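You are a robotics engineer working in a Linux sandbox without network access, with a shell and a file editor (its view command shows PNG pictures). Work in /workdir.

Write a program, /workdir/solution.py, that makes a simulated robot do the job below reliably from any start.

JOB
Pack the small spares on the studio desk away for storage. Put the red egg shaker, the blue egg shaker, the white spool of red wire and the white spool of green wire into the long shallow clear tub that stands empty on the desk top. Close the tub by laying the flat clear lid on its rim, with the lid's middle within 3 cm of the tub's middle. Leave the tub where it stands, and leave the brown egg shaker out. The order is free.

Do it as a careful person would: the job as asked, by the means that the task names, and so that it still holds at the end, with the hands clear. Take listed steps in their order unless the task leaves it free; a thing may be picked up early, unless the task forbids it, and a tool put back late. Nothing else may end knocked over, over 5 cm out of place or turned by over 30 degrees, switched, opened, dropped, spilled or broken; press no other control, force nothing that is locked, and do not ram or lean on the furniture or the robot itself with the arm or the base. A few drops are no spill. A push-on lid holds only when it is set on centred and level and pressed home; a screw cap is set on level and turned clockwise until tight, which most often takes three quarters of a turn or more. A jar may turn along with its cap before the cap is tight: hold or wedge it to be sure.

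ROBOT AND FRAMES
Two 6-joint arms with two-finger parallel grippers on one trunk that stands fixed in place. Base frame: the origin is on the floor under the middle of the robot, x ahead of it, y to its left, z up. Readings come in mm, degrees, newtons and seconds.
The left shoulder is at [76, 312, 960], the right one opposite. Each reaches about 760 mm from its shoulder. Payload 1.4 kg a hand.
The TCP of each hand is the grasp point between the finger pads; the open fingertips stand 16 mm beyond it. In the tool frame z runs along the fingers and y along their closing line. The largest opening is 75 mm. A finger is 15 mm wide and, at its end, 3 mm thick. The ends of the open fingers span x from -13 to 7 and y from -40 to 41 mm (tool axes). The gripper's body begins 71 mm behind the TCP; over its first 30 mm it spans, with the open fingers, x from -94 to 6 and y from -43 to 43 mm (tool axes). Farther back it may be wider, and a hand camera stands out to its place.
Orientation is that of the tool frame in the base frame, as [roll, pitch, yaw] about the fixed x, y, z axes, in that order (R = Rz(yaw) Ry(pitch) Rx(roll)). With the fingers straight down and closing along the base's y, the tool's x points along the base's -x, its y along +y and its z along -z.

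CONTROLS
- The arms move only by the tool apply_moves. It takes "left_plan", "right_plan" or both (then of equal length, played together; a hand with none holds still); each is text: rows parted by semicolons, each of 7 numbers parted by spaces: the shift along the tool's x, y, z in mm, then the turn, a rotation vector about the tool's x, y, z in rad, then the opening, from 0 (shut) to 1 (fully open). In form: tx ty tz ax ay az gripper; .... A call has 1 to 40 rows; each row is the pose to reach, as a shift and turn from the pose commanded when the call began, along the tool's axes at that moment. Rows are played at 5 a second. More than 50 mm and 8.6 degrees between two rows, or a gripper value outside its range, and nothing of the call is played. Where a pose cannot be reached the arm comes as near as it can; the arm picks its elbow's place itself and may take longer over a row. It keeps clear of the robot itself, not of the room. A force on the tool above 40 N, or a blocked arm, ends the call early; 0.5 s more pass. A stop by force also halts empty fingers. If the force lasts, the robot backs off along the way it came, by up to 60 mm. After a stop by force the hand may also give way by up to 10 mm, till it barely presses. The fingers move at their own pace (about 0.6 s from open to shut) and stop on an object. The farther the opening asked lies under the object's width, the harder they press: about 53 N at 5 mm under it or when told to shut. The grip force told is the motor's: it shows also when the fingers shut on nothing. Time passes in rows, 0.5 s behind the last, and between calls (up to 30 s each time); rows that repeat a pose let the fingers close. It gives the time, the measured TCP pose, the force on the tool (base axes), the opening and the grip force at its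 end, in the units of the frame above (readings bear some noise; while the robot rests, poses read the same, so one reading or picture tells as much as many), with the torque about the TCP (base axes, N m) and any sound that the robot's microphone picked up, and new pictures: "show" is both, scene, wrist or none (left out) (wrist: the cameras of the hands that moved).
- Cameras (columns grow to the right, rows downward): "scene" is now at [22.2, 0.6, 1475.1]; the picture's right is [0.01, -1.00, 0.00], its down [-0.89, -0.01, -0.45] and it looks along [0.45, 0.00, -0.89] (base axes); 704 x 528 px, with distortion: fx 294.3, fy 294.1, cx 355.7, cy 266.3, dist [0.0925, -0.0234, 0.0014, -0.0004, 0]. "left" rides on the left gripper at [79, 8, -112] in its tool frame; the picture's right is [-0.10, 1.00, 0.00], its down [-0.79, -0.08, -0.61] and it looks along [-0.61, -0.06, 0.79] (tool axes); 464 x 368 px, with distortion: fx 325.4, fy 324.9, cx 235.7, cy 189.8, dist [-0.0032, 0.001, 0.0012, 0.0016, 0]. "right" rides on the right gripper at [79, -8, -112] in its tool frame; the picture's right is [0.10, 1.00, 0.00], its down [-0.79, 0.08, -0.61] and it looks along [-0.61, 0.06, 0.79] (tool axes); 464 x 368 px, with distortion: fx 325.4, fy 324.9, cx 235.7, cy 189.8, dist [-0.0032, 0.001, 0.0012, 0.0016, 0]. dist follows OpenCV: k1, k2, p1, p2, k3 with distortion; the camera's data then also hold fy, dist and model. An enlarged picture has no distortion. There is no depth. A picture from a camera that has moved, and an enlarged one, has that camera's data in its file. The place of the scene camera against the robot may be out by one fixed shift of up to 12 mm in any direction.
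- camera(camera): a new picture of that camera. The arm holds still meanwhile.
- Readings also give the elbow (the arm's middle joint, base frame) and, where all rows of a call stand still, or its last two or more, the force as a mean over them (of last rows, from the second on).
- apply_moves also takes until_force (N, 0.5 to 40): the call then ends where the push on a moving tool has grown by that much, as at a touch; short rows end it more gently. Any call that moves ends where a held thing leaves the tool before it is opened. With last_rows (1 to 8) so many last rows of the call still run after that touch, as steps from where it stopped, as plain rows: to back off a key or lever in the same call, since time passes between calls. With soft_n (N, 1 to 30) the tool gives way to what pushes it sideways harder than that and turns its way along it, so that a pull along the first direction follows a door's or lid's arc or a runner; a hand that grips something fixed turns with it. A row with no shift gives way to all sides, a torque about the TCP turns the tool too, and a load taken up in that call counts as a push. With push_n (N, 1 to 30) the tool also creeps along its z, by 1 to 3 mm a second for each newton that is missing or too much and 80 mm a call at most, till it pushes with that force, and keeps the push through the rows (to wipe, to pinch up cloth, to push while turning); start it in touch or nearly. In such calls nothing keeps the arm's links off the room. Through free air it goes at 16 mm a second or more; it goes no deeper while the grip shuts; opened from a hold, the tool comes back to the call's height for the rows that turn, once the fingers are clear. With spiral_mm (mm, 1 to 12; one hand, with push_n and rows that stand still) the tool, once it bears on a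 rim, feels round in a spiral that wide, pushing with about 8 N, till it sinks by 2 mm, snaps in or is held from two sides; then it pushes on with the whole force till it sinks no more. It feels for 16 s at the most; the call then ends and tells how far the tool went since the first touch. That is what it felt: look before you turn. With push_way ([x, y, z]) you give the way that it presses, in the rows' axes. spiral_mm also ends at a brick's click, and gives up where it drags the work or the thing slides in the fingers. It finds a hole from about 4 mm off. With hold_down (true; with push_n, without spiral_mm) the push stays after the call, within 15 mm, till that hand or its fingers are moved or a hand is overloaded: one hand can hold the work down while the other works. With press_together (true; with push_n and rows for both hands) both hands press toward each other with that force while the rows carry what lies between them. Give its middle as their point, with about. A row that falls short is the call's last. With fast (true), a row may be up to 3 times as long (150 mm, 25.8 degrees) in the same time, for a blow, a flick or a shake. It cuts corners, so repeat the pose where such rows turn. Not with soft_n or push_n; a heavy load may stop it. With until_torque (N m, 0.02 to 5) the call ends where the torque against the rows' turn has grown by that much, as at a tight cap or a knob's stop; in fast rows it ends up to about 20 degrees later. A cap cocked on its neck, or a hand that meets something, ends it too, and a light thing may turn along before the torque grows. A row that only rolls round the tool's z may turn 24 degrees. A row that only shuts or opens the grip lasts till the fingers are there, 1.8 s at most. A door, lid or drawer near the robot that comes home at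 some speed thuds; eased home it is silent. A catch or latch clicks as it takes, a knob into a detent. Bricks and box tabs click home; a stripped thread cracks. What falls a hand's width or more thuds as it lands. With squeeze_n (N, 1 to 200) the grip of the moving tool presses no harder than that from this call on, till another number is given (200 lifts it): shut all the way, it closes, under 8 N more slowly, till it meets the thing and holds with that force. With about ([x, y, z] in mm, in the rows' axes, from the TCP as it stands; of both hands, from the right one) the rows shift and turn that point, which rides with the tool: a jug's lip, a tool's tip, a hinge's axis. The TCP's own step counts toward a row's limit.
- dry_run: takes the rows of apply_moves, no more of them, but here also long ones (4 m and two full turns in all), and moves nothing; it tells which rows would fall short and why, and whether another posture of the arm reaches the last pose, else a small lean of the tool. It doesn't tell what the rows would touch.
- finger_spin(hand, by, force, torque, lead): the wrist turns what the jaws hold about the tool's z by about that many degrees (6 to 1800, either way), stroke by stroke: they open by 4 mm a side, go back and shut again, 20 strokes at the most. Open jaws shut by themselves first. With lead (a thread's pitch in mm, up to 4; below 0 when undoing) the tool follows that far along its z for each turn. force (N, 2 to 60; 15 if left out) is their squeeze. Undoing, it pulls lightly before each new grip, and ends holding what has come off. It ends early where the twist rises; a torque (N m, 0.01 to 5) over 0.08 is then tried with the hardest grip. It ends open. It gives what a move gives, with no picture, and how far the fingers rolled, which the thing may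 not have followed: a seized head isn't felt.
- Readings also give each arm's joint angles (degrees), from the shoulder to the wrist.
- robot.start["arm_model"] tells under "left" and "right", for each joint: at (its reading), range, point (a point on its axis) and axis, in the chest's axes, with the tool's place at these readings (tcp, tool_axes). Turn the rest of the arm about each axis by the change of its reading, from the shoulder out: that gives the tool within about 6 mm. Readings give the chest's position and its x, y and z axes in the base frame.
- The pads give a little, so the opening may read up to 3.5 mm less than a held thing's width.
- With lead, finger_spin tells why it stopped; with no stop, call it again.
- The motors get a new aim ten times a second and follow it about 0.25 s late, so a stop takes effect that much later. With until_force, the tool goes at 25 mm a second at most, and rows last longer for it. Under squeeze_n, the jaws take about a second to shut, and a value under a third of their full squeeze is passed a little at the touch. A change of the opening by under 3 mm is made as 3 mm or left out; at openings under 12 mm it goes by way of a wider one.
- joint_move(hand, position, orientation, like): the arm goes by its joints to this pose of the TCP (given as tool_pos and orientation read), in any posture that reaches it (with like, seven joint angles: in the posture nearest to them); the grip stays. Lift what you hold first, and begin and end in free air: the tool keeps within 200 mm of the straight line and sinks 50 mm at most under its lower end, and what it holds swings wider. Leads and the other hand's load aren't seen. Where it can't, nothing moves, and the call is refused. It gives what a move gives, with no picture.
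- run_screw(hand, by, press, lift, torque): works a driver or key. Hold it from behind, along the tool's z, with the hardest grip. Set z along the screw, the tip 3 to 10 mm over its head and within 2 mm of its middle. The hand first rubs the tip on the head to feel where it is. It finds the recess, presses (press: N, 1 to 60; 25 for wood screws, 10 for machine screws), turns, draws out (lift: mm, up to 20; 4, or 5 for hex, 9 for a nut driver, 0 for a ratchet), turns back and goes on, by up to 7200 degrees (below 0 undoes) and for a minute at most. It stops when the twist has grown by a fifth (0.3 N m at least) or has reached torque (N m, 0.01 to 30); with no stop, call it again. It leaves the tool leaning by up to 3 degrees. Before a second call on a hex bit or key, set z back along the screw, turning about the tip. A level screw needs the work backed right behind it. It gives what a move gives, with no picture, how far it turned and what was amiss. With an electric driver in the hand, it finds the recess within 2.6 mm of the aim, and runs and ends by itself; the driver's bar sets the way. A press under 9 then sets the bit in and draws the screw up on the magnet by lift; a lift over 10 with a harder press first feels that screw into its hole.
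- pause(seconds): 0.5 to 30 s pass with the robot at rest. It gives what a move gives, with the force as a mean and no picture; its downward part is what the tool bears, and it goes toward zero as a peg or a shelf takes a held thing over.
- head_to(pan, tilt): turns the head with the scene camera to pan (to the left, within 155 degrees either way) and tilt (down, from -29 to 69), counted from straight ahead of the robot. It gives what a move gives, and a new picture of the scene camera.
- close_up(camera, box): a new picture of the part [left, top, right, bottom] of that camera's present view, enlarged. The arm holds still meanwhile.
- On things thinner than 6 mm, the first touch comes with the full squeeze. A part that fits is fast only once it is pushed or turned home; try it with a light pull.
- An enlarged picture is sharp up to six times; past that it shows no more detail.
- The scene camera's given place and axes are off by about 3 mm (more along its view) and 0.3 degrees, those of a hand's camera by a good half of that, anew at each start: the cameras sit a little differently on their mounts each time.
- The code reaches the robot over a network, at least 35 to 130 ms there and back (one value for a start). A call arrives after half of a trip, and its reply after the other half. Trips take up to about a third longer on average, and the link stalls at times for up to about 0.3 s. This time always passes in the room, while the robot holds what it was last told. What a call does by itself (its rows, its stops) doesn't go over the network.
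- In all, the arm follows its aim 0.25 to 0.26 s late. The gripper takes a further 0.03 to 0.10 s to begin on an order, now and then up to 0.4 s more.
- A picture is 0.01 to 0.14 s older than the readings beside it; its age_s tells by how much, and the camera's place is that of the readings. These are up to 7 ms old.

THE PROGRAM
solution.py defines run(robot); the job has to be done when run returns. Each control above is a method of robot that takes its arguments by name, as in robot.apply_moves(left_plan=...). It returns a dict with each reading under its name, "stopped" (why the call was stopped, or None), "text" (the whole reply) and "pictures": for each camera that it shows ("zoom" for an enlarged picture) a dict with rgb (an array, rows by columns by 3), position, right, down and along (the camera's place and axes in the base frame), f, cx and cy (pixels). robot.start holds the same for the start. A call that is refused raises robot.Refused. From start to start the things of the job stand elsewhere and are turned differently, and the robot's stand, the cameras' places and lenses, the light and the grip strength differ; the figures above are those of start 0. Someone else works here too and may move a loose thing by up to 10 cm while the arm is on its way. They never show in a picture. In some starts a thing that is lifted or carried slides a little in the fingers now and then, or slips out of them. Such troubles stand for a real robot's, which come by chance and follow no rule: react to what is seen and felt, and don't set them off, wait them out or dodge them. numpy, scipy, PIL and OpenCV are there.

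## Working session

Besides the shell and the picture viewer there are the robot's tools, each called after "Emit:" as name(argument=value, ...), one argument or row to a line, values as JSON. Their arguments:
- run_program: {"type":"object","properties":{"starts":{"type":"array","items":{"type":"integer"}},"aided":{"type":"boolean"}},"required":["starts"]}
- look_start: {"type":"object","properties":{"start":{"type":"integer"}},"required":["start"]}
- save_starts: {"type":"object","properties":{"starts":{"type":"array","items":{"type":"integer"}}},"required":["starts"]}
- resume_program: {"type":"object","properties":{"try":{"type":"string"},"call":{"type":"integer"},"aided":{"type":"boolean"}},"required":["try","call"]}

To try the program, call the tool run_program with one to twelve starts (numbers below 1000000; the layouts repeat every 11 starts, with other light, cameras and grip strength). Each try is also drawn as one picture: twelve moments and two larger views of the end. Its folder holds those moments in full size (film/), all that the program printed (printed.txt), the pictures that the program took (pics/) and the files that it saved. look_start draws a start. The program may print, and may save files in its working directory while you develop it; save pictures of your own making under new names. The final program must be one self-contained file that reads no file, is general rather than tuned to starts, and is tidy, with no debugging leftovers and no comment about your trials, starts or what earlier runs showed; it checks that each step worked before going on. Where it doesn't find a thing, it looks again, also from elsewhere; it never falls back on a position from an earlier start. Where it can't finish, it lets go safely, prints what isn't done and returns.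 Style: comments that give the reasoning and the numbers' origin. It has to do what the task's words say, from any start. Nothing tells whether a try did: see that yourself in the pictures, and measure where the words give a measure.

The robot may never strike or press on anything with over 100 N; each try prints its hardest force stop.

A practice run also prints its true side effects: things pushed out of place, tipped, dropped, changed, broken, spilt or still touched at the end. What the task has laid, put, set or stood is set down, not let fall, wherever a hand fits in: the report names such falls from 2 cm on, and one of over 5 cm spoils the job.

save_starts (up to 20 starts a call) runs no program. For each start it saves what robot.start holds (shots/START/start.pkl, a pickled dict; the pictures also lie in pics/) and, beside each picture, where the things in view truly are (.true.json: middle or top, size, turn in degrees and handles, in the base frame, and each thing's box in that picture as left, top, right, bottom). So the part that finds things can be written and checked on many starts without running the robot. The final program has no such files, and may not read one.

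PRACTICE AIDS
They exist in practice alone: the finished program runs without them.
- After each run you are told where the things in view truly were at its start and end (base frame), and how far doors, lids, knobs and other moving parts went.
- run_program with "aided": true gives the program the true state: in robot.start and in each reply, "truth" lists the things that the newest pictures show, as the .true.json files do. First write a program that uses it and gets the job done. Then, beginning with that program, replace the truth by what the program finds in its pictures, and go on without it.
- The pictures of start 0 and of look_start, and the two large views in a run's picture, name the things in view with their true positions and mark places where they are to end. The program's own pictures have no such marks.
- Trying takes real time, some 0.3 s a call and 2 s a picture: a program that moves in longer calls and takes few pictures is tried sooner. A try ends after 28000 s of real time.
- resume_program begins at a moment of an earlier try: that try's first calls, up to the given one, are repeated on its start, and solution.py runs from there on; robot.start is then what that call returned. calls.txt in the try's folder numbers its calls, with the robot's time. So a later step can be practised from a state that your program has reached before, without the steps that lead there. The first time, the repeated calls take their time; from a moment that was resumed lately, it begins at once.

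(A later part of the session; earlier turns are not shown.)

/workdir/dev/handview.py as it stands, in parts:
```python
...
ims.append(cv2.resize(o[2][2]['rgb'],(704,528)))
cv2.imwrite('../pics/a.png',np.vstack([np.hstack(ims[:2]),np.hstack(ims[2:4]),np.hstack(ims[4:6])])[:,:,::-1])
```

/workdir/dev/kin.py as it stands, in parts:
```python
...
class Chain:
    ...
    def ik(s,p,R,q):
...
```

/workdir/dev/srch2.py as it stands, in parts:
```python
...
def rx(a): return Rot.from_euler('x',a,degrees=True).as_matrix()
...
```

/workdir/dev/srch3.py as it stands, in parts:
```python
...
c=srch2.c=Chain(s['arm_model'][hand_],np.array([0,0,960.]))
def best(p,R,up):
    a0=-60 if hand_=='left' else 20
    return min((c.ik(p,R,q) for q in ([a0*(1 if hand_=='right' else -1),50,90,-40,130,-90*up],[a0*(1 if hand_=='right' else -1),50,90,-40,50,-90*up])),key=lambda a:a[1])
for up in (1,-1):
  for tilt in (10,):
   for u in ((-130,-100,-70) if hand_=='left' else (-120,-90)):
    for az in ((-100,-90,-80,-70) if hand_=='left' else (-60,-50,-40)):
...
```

```bash
cd /workdir/dev; python3 - <<'E'
s=open('srch3.py').read()
a=s.index("    return min((c.ik");b=s.index("for up in")
s=s[:a]+"    return min((c.ik(p,R,[abs(a0),50,90,-40,y,r]) for y in (60,120) for r in (-90,90)),key=lambda a:a[1])\n"+s[b:]
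s=s.replace("(-130,-100,-70)","(-150,-120,-90)").replace("rx(9)","rx(4)").replace(",913]",",905]")
open('srch3.py','w').write(s)
E
python3 srch3.py left
```

```text
1 10 -150 -100 pick [ 36.  31. -26.  24.] clear [-16. -12.   3. -14. -38. -17. -41.] desk 14 place [16. 23. 22. 22. 23. 17.]
1 10 -150 -90 pick [36. 37. -2. 35.] clear [ 11.   5.  18.  12. -17.  10. -14.] desk 15 place [20. 22. 19. 19. 20. 18.]
1 10 -150 -80 pick [35. 36. 35. 34.] clear [22. 19. 26. 22.  8. 22.  2.] desk 16 place [12. 18. 10.  9. 13.  6.]
1 10 -150 -70 pick [34. 35. 34. 33.] clear [37. 30. 41. 37. 26. 37.  9.] desk 16 place [-112.    4. -172. -167.  -66. -117.]
1 10 -120 -100 pick [ 34. -14. -45. -15.] clear [-43. -33.  -8. -34. -51. -36. -60.] desk 14 place [12. 23. 18. 19. 19. 13.]
1 10 -120 -90 pick [ 37.  38. -20.  35.] clear [-18. -16.   1. -17. -42. -19. -43.] desk 15 place [18. 22. 20. 19. 21. 19.]
1 10 -120 -80 pick [35. 36. 21. 35.] clear [ 10.  -5.   6.  10. -20.   9. -15.] desk 16 place [13. 19. 12. 11. 15.  9.]
1 10 -120 -70 pick [34. 35. 34. 34.] clear [10.  3. 15. 10.  8. 10. -7.] desk 16 place [ -65.    8. -120. -147.  -32. -155.]
1 10 -90 -100 pick [ 12. -32. -61. -32.] clear [-60. -52. -20. -52. -60. -58. -60.] desk 14 place [ 7. 19. 13. 15. 15.  8.]
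1 10 -90 -90 pick [ 38.  -8. -40.  -9.] clear [-48. -37. -15. -38. -58. -41. -60.] desk 15 place [13. 23. 20. 20. 20. 15.]
1 10 -90 -80 pick [ 36.  37. -17.  35.] clear [-20. -17.  -2. -19. -43. -20. -45.] desk 16 place [15. 20. 13. 12. 17. 11.]
1 10 -90 -70 pick [35. 36. 21. 34.] clear [  5. -17.   1.   5. -20.   5. -16.] desk 16 place [ -27.   10.  -72.  -96.   -5. -147.]
-1 10 -150 -100 pick [20. 18. 19. 21.] clear [11. -9.  5. 11. 35. 11. -3.] desk 16 place [30. 33. 28. 28. 31. 26.]
-1 10 -150 -90 pick [22. 20. 21. 22.] clear [ 0. -2.  3.  0. 20.  0. -6.] desk 15 place [19. 25. 18. 17. 21. 16.]
-1 10 -150 -80 pick [23. 22. 23. 23.] clear [16. 11. 22. 16.  8. 16. -3.] desk 13 place [10. 15.  8.  8. 11.  7.]
-1 10 -150 -70 pick [24. 23. 23. 24.] clear [34. 33. 40. 34. 13. 34.  8.] desk 10 place [  2. -10.  -8. -10.   3.  -8.]
-1 10 -120 -100 pick [19. 17. 18. 20.] clear [11. -8.  4. 11.  6. 11. -3.] desk 16 place [25. 33. 30. 29. 32. 26.]
-1 10 -120 -90 pick [21. 20. 21. 22.] clear [-2. -6. -5. -2. 21. -2. -6.] desk 15 place [21. 27. 19. 19. 22. 17.]
-1 10 -120 -80 pick [22. 21. 22. 23.] clear [-4. -4. -1. -4.  9. -4. -4.] desk 13 place [11. 16.  9.  9. 12.  8.]
-1 10 -120 -70 pick [23. 22. 23. 24.] clear [11.  6. 13. 11.  3. 11. -2.] desk 10 place [ 3.  7.  2. -1.  3.  2.]
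-1 10 -90 -100 pick [18. 16. 12. 19.] clear [  9.  -8.   3.   9. -22.   8. -16.] desk 16 place [20. 30. 26. 28. 27. 21.]
-1 10 -90 -90 pick [20. 19. 20. 21.] clear [-2. -6. -6. -2.  6. -2. -6.] desk 15 place [22. 28. 21. 20. 24. 18.]
-1 10 -90 -80 pick [22. 21. 21. 22.] clear [-4. -4. -4. -4. 10. -4. -4.] desk 13 place [12. 18. 11. 10. 13.  9.]
-1 10 -90 -70 pick [23. 22. 22. 23.] clear [-2. -2. -2. -2.  3. -2. -2.] desk 10 place [3. 8. 2. 2. 4. 2.]
```

```bash
cd /workdir/dev
cat > p1_core.py <<'E'
import cv2
import numpy as np
from scipy.optimize import least_squares
from scipy.spatial.transform import Rotation

DESK = 820.0
TUB_HALF = np.array([170.0, 85.0])
TUB_FLOOR_HALF = np.array([158.0, 73.0])
TUB_FLOOR = DESK + 3
RIM = DESK + 75
LID_HALF = np.array([177.5, 92.5])
LID_THICK = 6.0
LID_TOP = DESK + 56
UP = np.array([0.0, 0.0, 1.0])


def turn(axis, degrees):
    """Rotation matrices about the x (0), y (1) or z (2) axis; degrees may be an array."""
    a = np.radians(np.asarray(degrees, float))
    m = np.zeros(a.shape + (3, 3))
    i, j = (axis + 1) % 3, (axis + 2) % 3
    m[..., axis, axis] = 1
    m[..., i, i] = m[..., j, j] = np.cos(a)
    m[..., j, i], m[..., i, j] = np.sin(a), -np.sin(a)
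    return m


def rotvec(matrix):
    return Rotation.from_matrix(matrix).as_rotvec()


def from_rotvec(vector):
    return Rotation.from_rotvec(vector).as_matrix()


def unit(v):
    return v / np.linalg.norm(v, axis=-1, keepdims=True)


def leaning(heading, lean):
    """Tool axes with the fingers down, their tips swung by lean toward heading, closing level."""
    return turn(2, heading) @ turn(1, 180 - np.asarray(lean, float))


class Camera:
    """One picture with the model that maps between its pixels and the base frame."""

    def __init__(self, picture):
        self.rgb = np.ascontiguousarray(picture["rgb"])
        self.position = np.array(picture["position"], float)
        self.axes = np.array([picture["right"], picture["down"], picture["along"]], float).T
        self.f = picture["f"]
        self.k = np.array([[self.f, 0, picture["cx"]],
                           [0, picture.get("fy", self.f), picture["cy"]], [0, 0, 1]], float)
        self.dist = np.array(picture.get("dist", np.zeros(5)), float)

    def project(self, points):
        local = (np.asarray(points, float) - self.position) @ self.axes
        x, y = np.moveaxis(local[..., :2] / np.maximum(local[..., 2:], 1.0), -1, 0)
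        k1, k2, p1, p2, k3 = self.dist
        r2 = x * x + y * y
        radial = 1 + r2 * (k1 + r2 * (k2 + r2 * k3))
        u = x * radial + 2 * p1 * x * y + p2 * (r2 + 2 * x * x)
        v = y * radial + 2 * p2 * x * y + p1 * (r2 + 2 * y * y)
        return np.stack([u * self.k[0, 0] + self.k[0, 2], v * self.k[1, 1] + self.k[1, 2]], -1)

    def rays(self, pixels):
        pixels = np.asarray(pixels, float)
        flat = cv2.undistortPoints(pixels.reshape(-1, 1, 2), self.k, self.dist).reshape(-1, 2)
        rays = unit(np.c_[flat, np.ones(len(flat))] @ self.axes.T)
        return rays.reshape(pixels.shape[:-1] + (3,))

    def at_height(self, pixels, z):
        rays = self.rays(pixels)
        return self.position + rays * (z - self.position[2]) / rays[..., 2:]

    def sample(self, image, points):
        """Values of image (same size as the picture) where points appear; NaN outside of it."""
        pixels = self.project(points).astype(np.float32)
        grid = pixels.reshape(-1, pixels.shape[-2], 2)
        values = cv2.remap(image.astype(np.float32), grid, None, cv2.INTER_LINEAR,
                           borderValue=(np.nan,) * 4)
        return values.reshape(pixels.shape[:-1] + image.shape[2:])
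E
cat > p2_arm.py <<'E'


# ---------------------------------------------------------------- the arms

UPPER_ARM, FOREARM, WRIST_LINK, SHOULDER_OUT = 264.0, 252.2, 73.8, 20.0
ELBOW_BEND = 13.8
TCP_TO_WRIST = np.array([-44.0, 0.0, -166.5])
JOINT_LOW = np.array([-140.0, -88.0, 20.0, -88.0, -88.0, -118.0])
JOINT_HIGH = np.array([140.0, 118.0, 175.0, 88.0, 88.0, 118.0])
FULL_OPENING = 75.0


def hand_shape(opening, side):
    """The hand as balls (x, y, z, radius) in the tool frame."""
    balls = []
    for back in np.linspace(0, 1, 11):
        z = 16 - 80 * back
        for x in np.linspace(7, -13 - 81 * back, 3 + int(8 * back)):
            for y in (opening / 2, opening / 2 + 3 + 25 * back):
                balls += [(x, y, z, 0), (x, -y, z, 0)]
    balls += [(x, y, -80, 9) for x in np.linspace(-88, 0, 8) for y in np.linspace(-35, 35, 6)]
    balls += [(-44, 0, z, 30) for z in np.linspace(-110, -240, 8)]
    balls += [(x, side * 6, -118, 6) for x in np.linspace(-10, 75, 10)]
    balls.append((86, side * 8, -120, 16))
    return np.array(balls, float)


def placed(balls, position, axes):
    """Balls given in the tool frame, carried to poses of the tool: (..., n, 3) and radii."""
    centres = np.einsum("...ij,nj->...ni", axes, balls[:, :3]) + np.asarray(position)[..., None, :]
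    return centres, balls[:, 3]


class Arm:
    def __init__(self, robot, name):
        self.robot, self.name = robot, name
        self.side = 1 if name == "left" else -1
        points = np.array(robot.start["arm_model"][name]["point"]) + robot.start["chest position"]
        self.base = np.r_[points[0, :2], points[1, 2]]
        self.read(robot.start)
        self.aim, self.aim_axes = self.position, self.axes
        self.aim_opening = self.opening
        self.lag, self.lag_axes = np.zeros(3), np.eye(3)

    def read(self, reply):
        self.position = np.array(reply[self.name + "_tool_pos"], float)
        self.axes = Rotation.from_euler("xyz", reply[self.name + "_orientation"], degrees=True).as_matrix()
        self.opening = reply[self.name + "_opening"]
        self.force = np.array(reply[self.name + "_force"], float)

    def joints(self, position, axes):
        """Joint angles for tool poses, and how many degrees they keep from the nearest limit."""
        wrist = position + axes @ TCP_TO_WRIST - self.base
        heading = np.degrees(np.arctan2(wrist[..., 1], wrist[..., 0]))
        m = turn(2, -heading) @ axes
        pitch = np.arctan2(m[..., 0, 2], m[..., 2, 2]) % (2 * np.pi)
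        out = np.hypot(wrist[..., 0], wrist[..., 1]) - SHOULDER_OUT - WRIST_LINK * np.sin(pitch)
        high = wrist[..., 2] - WRIST_LINK * np.cos(pitch)
        span = np.hypot(out, high)
        bend = np.arccos(np.clip((span**2 - UPPER_ARM**2 - FOREARM**2) / (2 * UPPER_ARM * FOREARM), -1, 1))
        shoulder = np.arctan2(out, high) - np.arctan2(FOREARM * np.sin(bend), UPPER_ARM + FOREARM * np.cos(bend))
        shoulder, elbow = np.degrees(shoulder), np.degrees(bend) + ELBOW_BEND
        q = np.stack([heading, shoulder, elbow, np.degrees(pitch) - shoulder - elbow,
                      -np.degrees(np.arcsin(np.clip(m[..., 1, 2], -1, 1))),
                      np.degrees(np.arctan2(m[..., 1, 0], m[..., 1, 1]))], -1)
        short = np.maximum(span - UPPER_ARM - FOREARM, 0)
        return q, np.minimum(q - JOINT_LOW, JOINT_HIGH - q).min(-1) - short

    def pose(self, q):
        """The tool's position and axes at these joint angles."""
        pitches = np.radians([q[1], q[1] + q[2] - ELBOW_BEND, q[1:4].sum()])
        lengths = np.array([UPPER_ARM, FOREARM, WRIST_LINK])
        wrist = turn(2, q[0]) @ [SHOULDER_OUT + lengths @ np.sin(pitches), 0, lengths @ np.cos(pitches)]
        axes = turn(2, q[0]) @ turn(1, q[1:4].sum()) @ turn(0, q[4]) @ turn(2, q[5])
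        return self.base + wrist - axes @ TCP_TO_WRIST, axes

    def spare(self, position, axes):
        return self.joints(position, axes)[1]

    def within_reach(self, position, axes):
        """The axes, swung outward no more than it takes to reach the position with 6 degrees to spare."""
        out = position - self.base
        about = unit(np.cross(out, UP))
        swung = from_rotvec(np.radians(np.arange(0, 60, 2.0))[:, None] * about) @ axes
        return swung[np.argmax(np.minimum(self.spare(position, swung), 6))]

    def path(self, start, goal, by_joints):
        """A function of 0..1 that runs from one pose to another, straight or by the joints."""
        if by_joints:
            a, b = self.joints(*start)[0], self.joints(*goal)[0]
            return lambda s: self.pose(a + s * (b - a))
        swing = rotvec(goal[1] @ start[1].T)
        return lambda s: (start[0] + s * (goal[0] - start[0]), from_rotvec(s * swing) @ start[1])

    def move(self, position, axes=None, opening=None, step=30.0, by_joints=False, **options):
        start = self.aim, self.aim_axes
        goal = (np.asarray(position, float) + self.lag,
                self.aim_axes if axes is None else self.lag_axes @ axes)
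        opening = self.aim_opening if opening is None else opening
        along = self.path(start, goal, by_joints)
        fine = [along(s) for s in np.linspace(0, 1, 21)]
        length = max(max(np.linalg.norm(b[0] - a[0]), 300 * np.linalg.norm(rotvec(b[1] @ a[1].T)))
                     for a, b in zip(fine, fine[1:])) * 20
        count = max(int(np.ceil(1.5 * length / step)), 1)
        s = np.arange(1, count + 1) / count
        rows = [(*along(e), self.aim_opening + e * (opening - self.aim_opening)) for e in s * s * (3 - 2 * s)]
        return self.play(rows, **options)

    def grip(self, opening, rows=3, **options):
        return self.play([(self.aim, self.aim_axes, opening)] * rows, **options)

    def play(self, rows, **options):
        """Plays rows of (position, axes, opening); returns why they were stopped, or None."""
        for first in range(0, len(rows), 40):
            part = rows[first:first + 40]
            plan = "; ".join(
                " ".join(f"{v:.4f}" for v in (*((p - self.aim) @ self.aim_axes),
                                              *rotvec(self.aim_axes.T @ axes), opening / FULL_OPENING))
                for p, axes, opening in part)
            reply = self.robot.apply_moves(**{self.name + "_plan": plan}, **options)
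            self.read(reply)
            self.aim, self.aim_axes, self.aim_opening = part[-1]
            if reply["stopped"]:
                self.aim, self.aim_axes = self.position + self.lag, self.lag_axes @ self.axes
                return reply["stopped"]
        return None

    def note_lag(self):
        self.lag, self.lag_axes = self.aim - self.position, self.aim_axes @ self.axes.T

    def park(self):
        self.move(*self.pose(np.array([self.side * 70.0, -12, 105, 62, 0, 0])), FULL_OPENING, step=42, by_joints=True)
E
cat > t_kin.py <<'E'
exec(open('p1_core.py').read()+open('p2_arm.py').read())
import pickle
np.set_printoptions(precision=1,suppress=True,linewidth=200)
class R: start=pickle.load(open('../shots/0/start.pkl','rb'))
for n in('left','right'):
    a=Arm(R,n);q,m=a.joints(a.position,a.axes);print(q,m,R.start[n+'_joint angles'],a.pose(q)[0]-a.position)
    q1=np.array([a.side * 70.0, -12, 105, 62, 0, 0])
    for s in np.linspace(0,1,6):
        p,ax=a.pose(q+s*(q1-q));c,r=placed(hand_shape(75,a.side),p,ax);print(p,(c[:,2]-r).min())
E
python3 t_kin.py
```

```text
[37.1 28.2 90.5 60.8 -0.4 37. ] 27.184562612494034 [-37.1, 28.1, 0.0, 90.5, 60.8, 90.4, -37.1] [ 0.  0. -0.]
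[326.9 536.7 887.5] 871.0524355294743
[293.2 554.3 922.5] 903.9036335528718
[257.4 564.8 954.2] 934.470709988519
[221.3 568.6 982.7] 962.6461498370857
[ 186.4  566.1 1007.6] 988.3753760478331
[ 153.8  558.2 1029.1] 1011.6483169659754
[ -0.3   7.9 118.4  53.3  -0.3  -0.3] 34.68994499172722 [-0.3, 7.9, 0.0, 118.3, 53.4, 89.7, -0.3] [-0.  0.  0.]
[ 307.  -300.4  884.4] 868.1396890378202
[ 311.3 -363.   911.2] 894.4878242045475
[ 296.5 -426.1  939.5] 922.3994798167043
[ 263.2 -483.2  968.8] 951.4950091397745
[ 214.1 -528.6  998.8] 981.3795430553402
[ 153.8 -557.8 1029.1] 1011.6483169659754
```

```bash
cd /workdir/dev; cat > p3_plan.py <<'E'


# ---------------------------------------------------------------- what stands on the desk

class Block:
    """A rounded block that rises from the desk to a height; distance() is negative inside."""

    def __init__(self, centre, yaw, half, top, rounding=0.0):
        self.centre, self.yaw, self.half = np.array(centre[:2], float), yaw, np.array(half, float)
        self.top, self.rounding = top, rounding

    def local(self, points):
        return (np.asarray(points)[..., :2] - self.centre) @ turn(2, self.yaw)[:2, :2]

    def world(self, local, z):
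        xy = np.asarray(local, float) @ turn(2, self.yaw)[:2, :2].T + self.centre
        return np.concatenate([xy, np.full(xy.shape[:-1] + (1,), float(z))], -1)

    def outside(self, points):
        over = np.abs(self.local(points)) - self.half
        return np.linalg.norm(np.maximum(over, 0), axis=-1) + np.minimum(over.max(-1), 0) - self.rounding

    def distance(self, points):
        return self.combine(self.outside(points), points[..., 2] - self.top)

    @staticmethod
    def combine(beside, above):
        return np.hypot(np.maximum(beside, 0), np.maximum(above, 0)) + np.minimum(np.maximum(beside, above), 0)


class Tub(Block):
    """The tub: a block whose inside is free, up to walls that slope from the rim to the floor."""

    def __init__(self, centre, yaw):
        super().__init__(centre, yaw, TUB_HALF - 15, RIM, 15)

    def distance(self, points):
        out = self.outside(points)
        wall = np.interp(points[..., 2], [DESK, RIM], [12, 5])
        return self.combine(np.maximum(out, -out - wall), points[..., 2] - self.top)


class Thing(Block):
    def __init__(self, kind, middle, axis=UP):
        self.kind, self.middle, self.axis = kind, np.array(middle, float), np.array(axis, float)
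        self.width = 44.0 if kind == "egg" else 56.0
        super().__init__(middle, 0, (0, 0), 2 * middle[2] - DESK, self.width / 2)


def clearance(balls, position, axes, obstacles):
    centres, radii = placed(balls, position, axes)
    room = np.where(balls[:, 2] < -30, centres[..., 2] - radii - DESK, np.inf).min(-1)
    for obstacle in obstacles:
        room = np.minimum(room, (obstacle.distance(centres) - radii).min(-1))
    return room


LEANS = np.arange(5.0, 50.0, 5.0)
AIM_IN_TOOL = np.array([-5.0, 0.0, 0.0])


def grid(*ranges):
    return [g.ravel() for g in np.meshgrid(*ranges, indexing="ij")]


def heading_to(arm, points):
    out = np.asarray(points) - arm.base
    return np.degrees(np.arctan2(out[..., 1], out[..., 0]))


def grip_point(thing):
    return np.r_[thing.middle[:2], DESK + (22 if thing.kind == "spool" else 26)]


def plan_places(arm, thing, tub, obstacles):
    """For each lean, the best (score, grip point, axes) to set the thing down in the tub."""
    along, across, swing, lean = grid(np.arange(-120, 121, 15.0), (-36, -18, 0, 18, 36),
                                      np.arange(-60, 61, 15.0), LEANS)
    points = tub.world(np.c_[along, across], grip_point(thing)[2] + 3)
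    axes = leaning(heading_to(arm, points) + swing, lean)
    tcp = points - axes @ AIM_IN_TOOL
    spare = arm.spare(tcp, axes)
    low = points * [1, 1, 0] + [0, 0, DESK + 10]
    room = np.min([o.distance(low) for o in [tub] + obstacles], axis=0) - thing.width / 2
    ok = (spare > 3) & (room > 5)
    room[ok] = np.minimum(room[ok], clearance(hand_shape(thing.width + 12, arm.side), tcp[ok], axes[ok], [tub] + obstacles))
    own_end = arm.side * (points[:, 1] - tub.centre[1])
    score = np.where(ok, np.minimum(room, 18) + 0.3 * np.minimum(spare, 12) + 0.03 * own_end - 0.02 * np.abs(swing), -np.inf)
    best = [np.argmax(np.where(lean == value, score, -np.inf)) for value in LEANS]
    return [(score[i] if lean[i] == value else -np.inf, points[i], axes[i], room[i]) for i, value in zip(best, LEANS)]


def plan_grasp(arm, thing, tub, obstacles):
    places = plan_places(arm, thing, tub, obstacles)
    swing, index = grid(np.arange(-100, 101, 10.0), np.arange(len(LEANS)))
    point = grip_point(thing)
    axes = leaning(heading_to(arm, point) + swing, LEANS[index])
    tcp = point - axes @ AIM_IN_TOOL
    spare = np.minimum(arm.spare(tcp, axes), arm.spare(tcp + 30 * UP, axes))
    opening = min(thing.width + 22, FULL_OPENING)
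    room = clearance(hand_shape(opening, arm.side), tcp, axes, [tub] + obstacles)
    score = (np.minimum(room, 18) + 0.3 * np.minimum(spare, 12) - 0.02 * np.abs(swing) - 0.05 * LEANS[index]
             + np.array([p[0] for p in places])[index])
    i = np.argmax(np.where(spare > 3, score, -np.inf))
    return dict(axes=axes[i], opening=opening, room=room[i], spare=spare[i], lean=LEANS[index[i]], swing=swing[i], place=places[index[i]])
E
cat > t_plan.py <<'E'
exec(open('p1_core.py').read()+open('p2_arm.py').read()+open('p3_plan.py').read())
import pickle,json,time
np.set_printoptions(precision=0,suppress=True,linewidth=200)
class R: start=pickle.load(open('../shots/0/start.pkl','rb'))
arms={n:Arm(R,n) for n in('left','right')}
for i in range(11):
    T=[t for t in json.load(open(f'../shots/{i}/pics/000_scene.true.json'))['things'] if 'centre' in t and 'size' in t]
    D={t['name']:t for t in T}
    tub=Tub(D['clear tub']['centre'],D['clear tub']['yaw']+90);lid=Block(D['tub lid']['centre'],0,LID_HALF,LID_TOP)
    th=sorted([Thing('egg' if 'egg' in t['name'] else 'spool',t['centre']) for t in T if t['name'] in('egg shaker','wire spool')],key=lambda t:t.middle[0])
    for k,t in enumerate(th):
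        arm=arms['left' if t.middle[1]>0 else 'right'];t0=time.time()
        g=plan_grasp(arm,t,tub,[lid]+th[:k]+th[k+1:])
        pl=g['place']
        print(i,t.kind,t.middle,'room %.0f spare %.0f lean %.0f swing %.0f'%(g['room'],g['spare'],g['lean'],g['swing']),'| place',tub.local(pl[1]),'room %.0f'%pl[3],'%.1fs'%(time.time()-t0))
        th[k]=Thing(t.kind,np.r_[pl[1][:2],t.middle[2]])
E
python3 t_plan.py
```

```text
0 spool [456. 379. 835.] room 22 spare 38 lean 10 swing 0 | place [75. 18.] room 21 1.0s
0 egg [ 488. -178.  848.] room 18 spare 31 lean 25 swing 70 | place [-75.  -0.] room 20 0.5s
0 egg [559. 335. 848.] room 52 spare 39 lean 20 swing 0 | place [0. 0.] room 18 0.3s
0 spool [ 596. -216.  835.] room 12 spare 5 lean 25 swing 60 | place [-120.   36.] room -4 0.1s
1 spool [531. 291. 835.] room 20 spare 30 lean 20 swing -60 | place [75.  0.] room 18 0.5s
1 egg [ 544. -238.  848.] room 9 spare 15 lean 20 swing 80 | place [-90.  18.] room 18 0.3s
1 egg [546. 377. 848.] room 31 spare 64 lean 45 swing 0 | place [-15. -18.] room 15 0.2s
1 spool [ 620. -205.  835.] room 5 spare 47 lean 35 swing 0 | place [-105.  -36.] room 1 0.1s
2 egg [ 461. -218.  848.] room 22 spare 35 lean 15 swing 60 | place [-105.   -0.] room 20 0.5s
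2 spool [524. 351. 835.] room 18 spare 45 lean 20 swing -10 | place [75.  0.] room 19 0.8s
2 egg [541. 445. 848.] room 54 spare 28 lean 15 swing 0 | place [-15.  18.] room 19 0.4s
2 spool [ 555. -187.  835.] room 20 spare 19 lean 25 swing 70 | place [-60. -36.] room -4 0.1s
3 spool [532. 232. 835.] room 23 spare 45 lean 30 swing -50 | place [90. -0.] room 19 0.3s
3 egg [ 546. -242.  848.] room 20 spare 23 lean 25 swing 70 | place [-75.  -0.] room 24 0.3s
3 egg [628. 337. 848.] room 48 spare 34 lean 30 swing 0 | place [15. 18.] room 13 0.1s
3 spool [ 657. -262.  835.] room 9 spare 29 lean 35 swing -10 | place [-120.   36.] room -4 0.1s
4 spool [552. 271. 835.] room 19 spare 17 lean 35 swing -80 | place [75.  0.] room 22 0.5s
4 egg [ 555. -220.  848.] room 18 spare 20 lean 25 swing 70 | place [-90.  18.] room 22 0.2s
4 spool [ 645. -214.  835.] room 12 spare 46 lean 45 swing -30 | place [  0. -18.] room 6 0.1s
5 egg [ 490. -236.  848.] room 33 spare 41 lean 15 swing 0 | place [-90.  18.] room 19 0.5s
5 spool [539. 328. 835.] room 51 spare 24 lean 10 swing 0 | place [75. 18.] room 27 0.6s
5 spool [ 602. -221.  835.] room 18 spare 34 lean 25 swing 0 | place [-30.   0.] room 8 0.2s
5 egg [669. 342. 848.] room 45 spare 20 lean 35 swing 0 | place [105. -36.] room 5 0.1s
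6 egg [ 438. -204.  848.] room 19 spare 46 lean 15 swing -10 | place [-105.   -0.] room 20 0.5s
6 spool [446. 316. 835.] room 20 spare 39 lean 10 swing -20 | place [75. 18.] room 21 0.8s
6 egg [518. 287. 848.] room 21 spare 24 lean 15 swing 70 | place [-15.  18.] room 19 0.4s
6 spool [ 596. -192.  835.] room 13 spare 56 lean 35 swing 0 | place [-30. -36.] room -2 0.1s
7 spool [475. 377. 835.] room 37 spare 35 lean 10 swing 0 | place [75. 18.] room 26 0.7s
7 egg [ 502. -253.  848.] room 21 spare 31 lean 10 swing -10 | place [-90.  18.] room 19 0.6s
7 spool [ 576. -277.  835.] room 9 spare 12 lean 20 swing 70 | place [-15.  -0.] room 13 0.3s
7 egg [596. 319. 848.] room 48 spare 51 lean 30 swing 0 | place [105. -36.] room 5 0.1s
8 egg [ 504. -285.  848.] room 11 spare 20 lean 15 swing 90 | place [ 90. -18.] room 18 0.6s
8 spool [530. 355. 835.] room 19 spare 15 lean 5 swing -40 | place [-75. -18.] room 18 0.7s
8 spool [ 584. -272.  835.] room 9 spare 12 lean 25 swing 70 | place [30. -0.] room 8 0.2s
8 egg [595. 303. 848.] room 40 spare 41 lean 25 swing 0 | place [-90.  36.] room 5 0.1s
9 egg [ 526. -276.  848.] room 19 spare 22 lean 35 swing -80 | place [-75.  -0.] room 22 0.2s
9 spool [549. 352. 835.] room 44 spare 42 lean 20 swing 0 | place [75.  0.] room 18 0.5s
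9 spool [ 616. -262.  835.] room 18 spare 14 lean 35 swing -60 | place [-120.   36.] room -3 0.1s
9 egg [663. 308. 848.] room 10 spare 11 lean 45 swing -50 | place [-15. -18.] room 14 0.2s
10 egg [ 462. -236.  848.] room 23 spare 28 lean 10 swing 80 | place [-90.  18.] room 18 0.8s
10 spool [520. 275. 835.] room 23 spare 22 lean 10 swing 70 | place [75. 18.] room 18 0.8s
10 spool [ 550. -177.  835.] room 8 spare 12 lean 30 swing 80 | place [0. 0.] room 13 0.3s
10 egg [634. 293. 848.] room 32 spare 11 lean 25 swing 0 | place [ 90. -36.] room 6 0.1s
```

```bash
cd /workdir/dev; cat > rec.py <<'E'


# ---- dev recorder
import pickle as _pickle, builtins as _b
class _Rec:
    def __init__(s, robot):
        s._r=robot; s.start=robot.start; s.Refused=robot.Refused; s.log=[('start',{},robot.start,'')]; s.tag=''; s.truth={}
    def __getattr__(s,n):
        def call(**k):
            r=getattr(s._r,n)(**k); s.log.append((n,k,r,s.tag)); return r
        return call
_run=run
def run(robot):
    r=_Rec(robot)
    try: _run(r)
    finally: _pickle.dump(r.log,open('log.pkl','wb'))
E
cat > x1.py <<'E'

np.set_printoptions(precision=1,suppress=True,linewidth=200)
def zoom(robot,scene,points,pad=6):
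    u=scene.project(np.array(points));lo,hi=u.min(0)-pad,u.max(0)+pad
    c=(lo+hi)/2;w=max(hi[0]-lo[0],(hi[1]-lo[1])*4/3,118)/2
    c=np.clip(c,[w,w*.75],[703-w,527-w*.75])
    return robot.close_up(camera='scene',box=[int(c[0]-w),int(c[1]-w*.75),int(c[0]+w),int(c[1]+w*.75)])
def truth(robot):
    t=robot.camera(camera='scene')['truth']
    return [a for a in (t['things'] if isinstance(t,dict) else t) if 'centre' in a and 'size' in a]
def run(robot):
    arms={n:Arm(robot,n) for n in('left','right')}
    for a in arms.values():
        a.move(a.position+[-15,0,60]);a.park();a.note_lag()
    scene=Camera(robot.head_to(pan=0,tilt=52)['pictures']['scene'])
    T=truth(robot);D={t['name']:t for t in T}
    tub=Tub(D['clear tub']['centre'],(D['clear tub']['yaw']+90)%180);lid=Block(D['tub lid']['centre'],0,LID_HALF,LID_TOP)
    robot.tag='survey'
    zoom(robot,scene,[[400,-20,820],[400,560,820],[760,560,870],[760,-20,870]])
    zoom(robot,scene,[[400,60,820],[400,-480,820],[760,-480,870],[760,60,870]])
    C=np.array([[1,1],[1,-1],[-1,-1],[-1,1]])
    zoom(robot,scene,tub.world(C*(TUB_HALF+25),RIM));zoom(robot,scene,lid.world(C*(LID_HALF+25),LID_TOP))
    th=sorted([Thing('egg' if 'egg' in t['name'] else 'spool',t['centre']) for t in T if t['name'] in('egg shaker','wire spool') and t['centre'][2]<860],key=lambda t:t.middle[0])
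    for k,t in enumerate(th):
        arm=arms['left' if t.middle[1]>0 else 'right']
        g=plan_grasp(arm,t,tub,[lid]+th[:k]+th[k+1:]);R=g['axes'];p=grip_point(t)-R@AIM_IN_TOOL
        robot.tag=f'pick{k}'
        h=p+110*UP;arm.move(h,arm.within_reach(h,R),g['opening'],step=42,by_joints=True,show='wrist');arm.note_lag()
        now=min((a for a in truth(robot) if t.kind in a['name']),key=lambda a:np.linalg.norm(np.array(a['centre'])-t.middle))
        if np.linalg.norm(now['centre']-t.middle)>3: print('MOVED at hover',t.middle,now['centre'])
        h=p+55*UP;arm.move(h,arm.within_reach(h,R),show='wrist');arm.note_lag()
        st=arm.move(p,R,step=15,show='wrist');e=arm.position-p;arm.note_lag()
        zoom(robot,scene,[p])
        arm.grip(0,rows=5,squeeze_n=25,show='wrist');w=arm.opening
        h=p+105*UP;st2=arm.move(h,arm.within_reach(h,R),show='wrist')
        now=min((a for a in truth(robot) if t.kind in a['name']),key=lambda a:np.linalg.norm(np.array(a['centre'])-arm.position))
        print(k,t.kind,arm.name,'lean',g['lean'],'room %.0f'%g['room'],st,st2,'err',e,'w',w,arm.opening,'held at',(now['centre']-arm.position)@arm.axes,now['tilt'])
        robot.tag=f'place{k}'
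        _,q,R,_=g['place'];q=q-R@AIM_IN_TOOL;h=q+100*UP
        st=arm.move(h,arm.within_reach(h,R),by_joints=True);arm.note_lag()
        st2=arm.move(q+2*UP,R,step=15,show='wrist');zoom(robot,scene,[q])
        arm.grip(t.width+12)
        arm.move(h,arm.within_reach(h,R),step=20,show='wrist');arm.park()
        now=min((a for a in truth(robot) if t.kind in a['name']),key=lambda a:np.linalg.norm(np.array(a['centre'])-q))
        print('   placed',st,st2,now['centre']-g['place'][1],now['tilt'])
        th[k]=Thing(t.kind,now['centre'])
    robot.tag='after'
    zoom(robot,scene,tub.world(C*(TUB_HALF+25),RIM));zoom(robot,scene,lid.world(C*(LID_HALF+25),LID_TOP))
E
cat p1_core.py p2_arm.py p3_plan.py x1.py rec.py > ../solution.py
```

```text
(no output)
```

Emit:
run_program(
  starts=[5,7],
  aided=true,
)

```text
start 5: the program ran to its end; ended at 132 s after 72 calls; force stops 0; side effects: none; picture: runs/005_start5/film.png
truly, at the start (base frame, mm): wire spool middle [539.0, 328.0, 835.0], turned -129.0 degrees; clear tub top [542.0, 27.0, 823.0], turned 2.0 degrees; egg shaker middle [669.0, 342.0, 848.0], turned 110.0 degrees; egg shaker middle [490.0, -236.0, 848.0], turned -70.0 degrees; wire spool middle [602.0, -221.0, 835.0], turned 32.0 degrees; tub lid middle [560.0, -420.0, 873.0], turned -90.0 degrees; clear tub middle [542.0, 27.0, 857.0], turned 2.0 degrees; fuse box middle [560.0, -420.0, 845.0], turned -90.0 degrees; white note key middle [529.0, 511.0, 610.0], slid to -0.0 (shut 0.0, open 9.0); white note key middle [529.0, 487.0, 610.0], slid to -0.0 (shut 0.0, open 9.0); white note key middle [537.0, 536.0, 610.0], slid to -0.0 (shut 0.0, open 9.0); white note key middle [529.0, 581.0, 610.0], slid to -0.0 (shut 0.0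, open 9.0); white note key middle [537.0, 556.0, 610.0], slid to -0.0 (shut 0.0, open 9.0); white note key middle [537.0, 462.0, 610.0], slid to -0.0 (shut 0.0, open 9.0); white note key middle [537.0, 607.0, 610.0], slid to -0.0 (shut 0.0, open 9.0); white note key middle [537.0, 442.0, 610.0], slid to -0.0 (shut 0.0, open 9.0)
truly, at the end (base frame, mm): wire spool middle [517.0, 102.0, 839.0], turned -140.0 degrees; clear tub top [542.0, 27.0, 823.0], turned 2.0 degrees; egg shaker middle [574.0, 134.0, 852.0], turned 118.0 degrees; egg shaker middle [527.0, -66.0, 852.0], turned -67.0 degrees; wire spool middle [541.0, -5.0, 839.0], turned 84.0 degrees; tub lid middle [560.0, -420.0, 873.0], turned -90.0 degrees; clear tub middle [542.0, 27.0, 857.0], turned 2.0 degrees; guitar pick middle [430.0, -689.0, 821.0], turned -90.0 degrees; copper tumbler middle [490.0, -725.0, 888.0], turned -90.0 degrees
truly, parts that move: white note key slides from 0 (shut) to 9 (open) mm: -0 at the start, -0 to -0 on the way, -0 at the end; step thirteen pad button slides from 0 (shut) to 3 (open) mm: -0 at the start, -0 to -0 on the way, -0 at the end; step nine pad button slides from 0 (shut) to 3 (open) mm: -0 at the start, -0 to -0 on the way, -0 at the end; black note key slides from 0 (shut) to 9 (open) mm: -0 at the start, -0 to -0 on the way, -0 at the end; filter box mid knob turns from 0 (shut) to 270 (open) degrees: 135 at the start, 135 to 135 on the way, 135 at the end; filter box high knob turns from 0 (shut) to 270 (open) degrees: 135 at the start, 135 to 135 on the way, 135 at the end; filter box low knob turns from 0 (shut) to 270 (open) degrees: 135 at the start, 135 to 135 on the way, 135 at the end; controller c key slides from 0 (shut) to 9 (open) mm: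 -0 at the start, -0 to -0 on the way, -0 at the end
0 egg right lean 15.0 room 33 None None err [1.  1.8 1.4] w 42.7 42.7 held at [-4.8  1.1 -3. ] 2
   placed None None [-0.2 -2.4  3. ] 0
1 spool left lean 10.0 room 51 None None err [ 2.7 -0.3  2.7] w 53.7 53.7 held at [-1.3  0.6  6.8] 1
   placed None None [-4.4  0.7 -6. ] 0
2 spool right lean 25.0 room 18 None None err [ 0.7  1.1 -1. ] w 54.1 54.1 held at [-1.5 -0.6  5.1] 1
   placed None None [-2. -2. -6.] 0
3 egg left lean 35.0 room 45 None None err [ 1.5 -0.8  1.6] w 42.3 42.3 held at [-7.8  1.1 -5.6] 2
   placed None None [-0.3  0.8  3. ] 0

start 7: the program crashed; ended at 0 s after 1 calls; force stops 0; side effects: none; picture: runs/005_start7/film.png
truly, at the start (base frame, mm): wire spool middle [475.0, 377.0, 835.0], turned -176.0 degrees; clear tub top [530.0, 0.0, 823.0], turned 0.0 degrees; egg shaker middle [596.0, 319.0, 848.0], turned 169.0 degrees; egg shaker middle [502.0, -253.0, 848.0], turned 105.0 degrees; wire spool middle [576.0, -277.0, 835.0], turned 104.0 degrees; tub lid middle [510.0, -420.0, 873.0], turned -90.0 degrees; clear tub middle [530.0, 0.0, 857.0], turned 0.0 degrees; fuse box middle [510.0, -420.0, 845.0], turned -90.0 degrees; white note key middle [479.0, 511.0, 610.0], slid to -0.0 (shut 0.0, open 9.0); white note key middle [479.0, 487.0, 610.0], slid to -0.0 (shut 0.0, open 9.0); white note key middle [487.0, 536.0, 610.0], slid to -0.0 (shut 0.0, open 9.0); white note key middle [487.0, 556.0, 610.0], slid to -0.0 (shut 0.0, open 9.0); white note key middle [479.0, 581.0, 610.0], slid to -0.0 (shut 0.0, open 9.0); white note key middle [487.0, 462.0, 610.0], slid to -0.0 (shut 0.0, open 9.0); white note key middle [487.0, 442.0, 610.0], slid to -0.0 (shut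 0.0, open 9.0); black note key middle [521.0, 523.0, 617.0], slid to -0.0 (shut 0.0, open 9.0)
truly, at the end (base frame, mm): wire spool middle [475.0, 377.0, 835.0], turned -176.0 degrees; clear tub top [530.0, 0.0, 823.0], turned 0.0 degrees; egg shaker middle [596.0, 319.0, 848.0], turned 169.0 degrees; egg shaker middle [502.0, -253.0, 848.0], turned 105.0 degrees; wire spool middle [576.0, -277.0, 835.0], turned 104.0 degrees; tub lid middle [510.0, -420.0, 873.0], turned -90.0 degrees; clear tub middle [530.0, 0.0, 857.0], turned 0.0 degrees; fuse box middle [510.0, -420.0, 845.0], turned -90.0 degrees; white note key middle [479.0, 511.0, 610.0], slid to -0.0 (shut 0.0, open 9.0); white note key middle [479.0, 487.0, 610.0], slid to -0.0 (shut 0.0, open 9.0); white note key middle [487.0, 536.0, 610.0], slid to -0.0 (shut 0.0, open 9.0); white note key middle [487.0, 556.0, 610.0], slid to -0.0 (shut 0.0, open 9.0); white note key middle [479.0, 581.0, 610.0], slid to -0.0 (shut 0.0, open 9.0); white note key middle [487.0, 462.0, 610.0], slid to -0.0 (shut 0.0, open 9.0); white note key middle [487.0, 442.0, 610.0], slid to -0.0 (shut 0.0, open 9.0); black note key middle [521.0, 523.0, 617.0], slid to -0.0 (shut 0.0, open 9.0)
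truly, parts that move: white note key slides from 0 (shut) to 9 (open) mm: -0 at the start, -0 to -0 on the way, -0 at the end; black note key slides from 0 (shut) to 9 (open) mm: -0 at the start, -0 to -0 on the way, -0 at the end
Traceback (most recent call last):
  File "solution.py", line 383, in run
    try: _run(r)
         ~~~~^^^
  File "solution.py", line 334, in run
    a.move(a.position+[-15,0,60]);a.park();a.note_lag()
    ~~~~~~^^^^^^^^^^^^^^^^^^^^^^^
  File "solution.py", line 190, in move
    return self.play(rows, **options)
           ~~~~~~~~~^^^^^^^^^^^^^^^^^
  File "solution.py", line 203, in play
    reply = self.robot.apply_moves(**{self.name + "_plan": plan}, **options)
  File "solution.py", line 378, in call
    r=getattr(s._r,n)(**k); s.log.append((n,k,r,s.tag)); return r
Refused: 1.0013 is not a number from 0 to 1
```

```bash
cd /workdir/dev; sed -i 's/self.aim_opening = self.opening$/self.aim_opening = min(self.opening, FULL_OPENING)/' p2_arm.py; cat > show.py <<'E'
import pickle,sys,cv2,numpy as np
# show.py run tagprefix cam cols width [first last]
log=pickle.load(open(f'../runs/{sys.argv[1]}/log.pkl','rb'))
cams=sys.argv[3].split(',');cols=int(sys.argv[4]);w=int(sys.argv[5]);ims=[]
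for i,(n,k,r,tag) in enumerate(log):
    if not tag.startswith(sys.argv[2]):continue
    for c,p in (r.get('pictures') or {}).items():
        if c in cams:
            im=cv2.resize(p['rgb'],(w,int(w*.77)),interpolation=cv2.INTER_AREA);cv2.putText(im,f'{i} {tag}',(4,14),0,.45,(255,255,0),1);ims.append(im)
if len(sys.argv)>6: ims=ims[int(sys.argv[6]):int(sys.argv[7])]
while len(ims)%cols: ims.append(ims[0]*0)
cv2.imwrite('../pics/a.png',np.vstack([np.hstack(ims[i:i+cols]) for i in range(0,len(ims),cols)])[:,:,::-1])
E
python3 show.py 005_start5 pick left,right 5 300
```

```text
(no output)
```

View /workdir/pics/a.png

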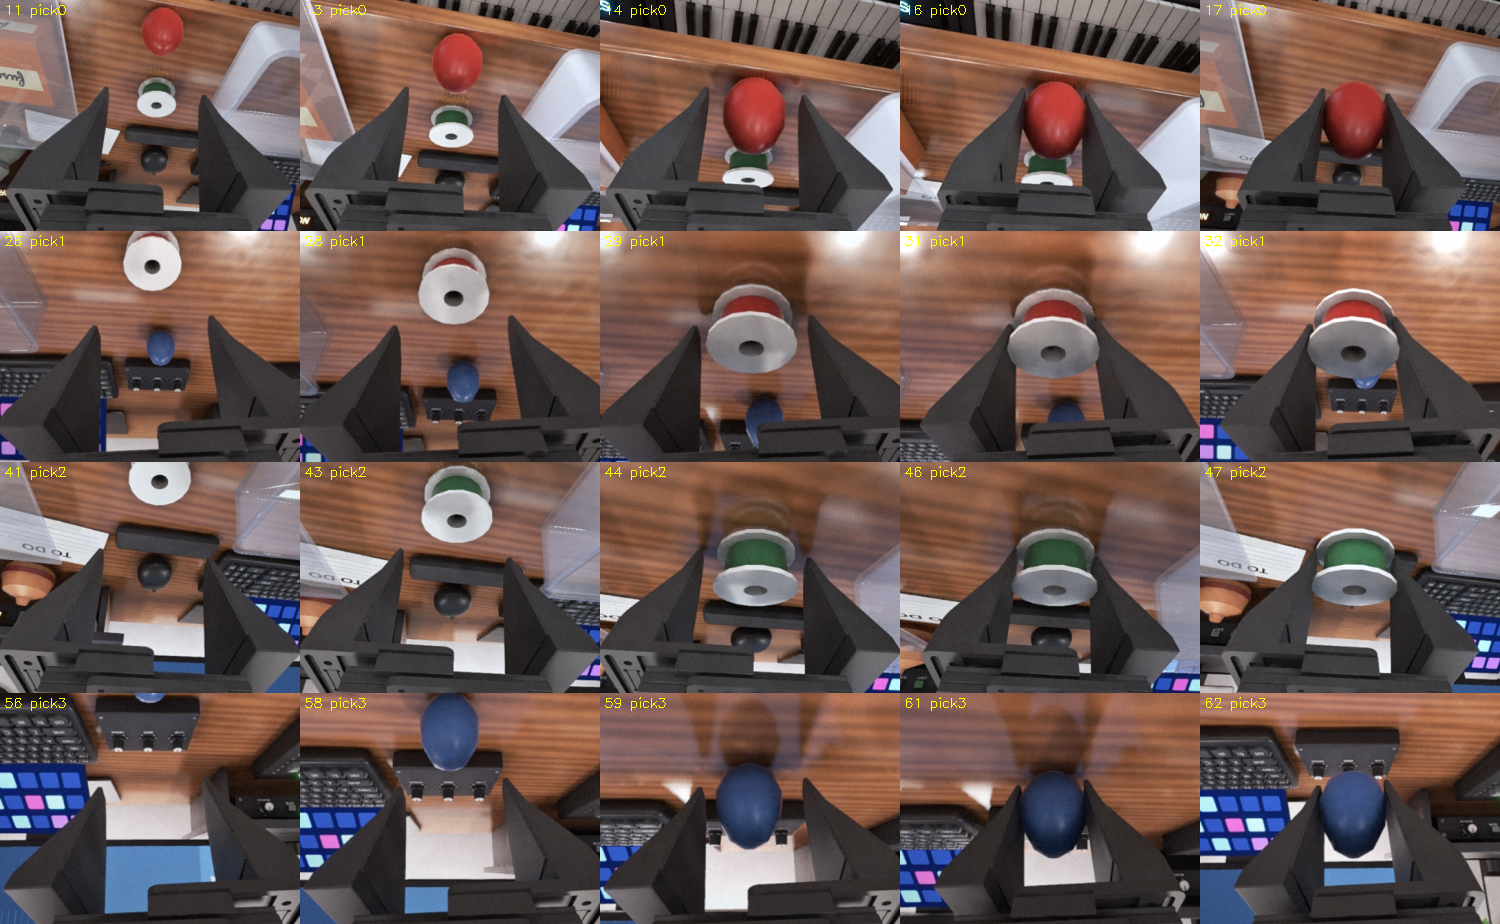

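```bash
cd /workdir/dev; tail -5 ../runs/005_start5/calls.txt; python3 - <<'E'
s=open('x1.py').read()
open('xutil.py','w').write(s[:s.index('def run')]+'''
def resumed(robot):
    if 'arm_model' not in robot.start:
        r=dict(robot.pause(seconds=0.5))
        r['arm_model']={n:{'point':[[60,y,-41],[80,y,0]]} for n,y in(('left',300),('right',-300))}
        robot.start=r
''')
E
cat > x2.py <<'E'
def run(robot):
    resumed(robot)
    arm=Arm(robot,'left')
    scene=Camera(robot.camera(camera='scene')['pictures']['scene'])
    T=truth(robot);D={t['name']:t for t in T}
    tub=Tub(D['clear tub']['centre'],(D['clear tub']['yaw']+90)%180);lid=Block(D['tub lid']['centre'],0,LID_HALF,LID_TOP)
    C=np.array([[1,1],[1,-1],[-1,-1],[-1,1]])
    robot.tag='lid'
    def state(s,c):
        r=zoom(robot,scene,[c+[a*200,b*200,0] for a,b in C]);tr=r['truth'];tr=tr['things'] if isinstance(tr,dict) else tr
        t=[a for a in tr if a['name']=='tub lid']
        print(s,arm.position,'open',arm.opening,'F',arm.force,[(a['centre'],a['yaw'],a['tilt'],a['foot_top_z']) for a in t])
    G=np.array([[1,0,0],[0,0,1],[0,-1,0.]]).T;u=-110
    R=turn(0,12)@G;p=lid.world([u,88],895);c0=lid.world([0,0],873)
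    h=p+[0,25,90];print(arm.spare(h,R),arm.spare(p,R))
    mid=np.array([380,60,1040.]);arm.move(mid,arm.within_reach(mid,turn(2,45)@turn(0,30)@G),70,by_joints=True,step=42)
    arm.move(h,R,70,by_joints=True,step=42,show='wrist');arm.note_lag()
    print(arm.move(p+[0,25,0],R,step=20,show='wrist'));arm.note_lag();state('pre',c0)
    print(arm.move(p,R,step=10,show='wrist'));state('in',c0)
    print(arm.move(p+[0,-1,10],R,opening=10,step=2,squeeze_n=200));arm.grip(0,show='wrist');state('shut',c0)
    g=np.array([u,90.5,0])
    def tool(c,yaw,tilt):
        L=turn(2,yaw)@turn(0,tilt);return c+L@g,L@G
    c1=np.r_[c0[:2],950];print(arm.move(*tool(c1,0,5),step=15,show='wrist'));state('up',c1)
    c2=tub.world([0,14],950)
    rows=[]
    for s in np.linspace(0,1,36)[1:]:
        e=s*s*(3-2*s);P,A=tool(c1+e*(c2-c1),e*tub.yaw,5);rows.append((P+arm.lag,arm.lag_axes@A,0))
    print('spare',np.array([arm.spare(r[0],r[1]) for r in rows])[::4])
    print(arm.play(rows,show='wrist'));arm.note_lag();state('over',c2)
    c2[2]=925;arm.move(*tool(c2,tub.yaw,5),step=10);state('low',c2)
    c2[2]=908;arm.move(*tool(c2,tub.yaw,5),step=5,show='wrist');state('down',c2)
    arm.move(arm.aim-arm.lag,opening=20);arm.grip(35);arm.grip(50,show='wrist');state('open',c2)
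    arm.move(arm.position-35*arm.axes[:,2],step=10,show='wrist');state('out',c2)
    arm.move(arm.position+90*UP);arm.park();state('parked',c2)
E
cat p1_core.py p2_arm.py p3_plan.py xutil.py x2.py rec.py > ../solution.py
```

```text
68 124.6 s apply_moves
69 131.6 s apply_moves
70 131.7 s camera
71 131.7 s close_up
72 131.8 s close_up
```

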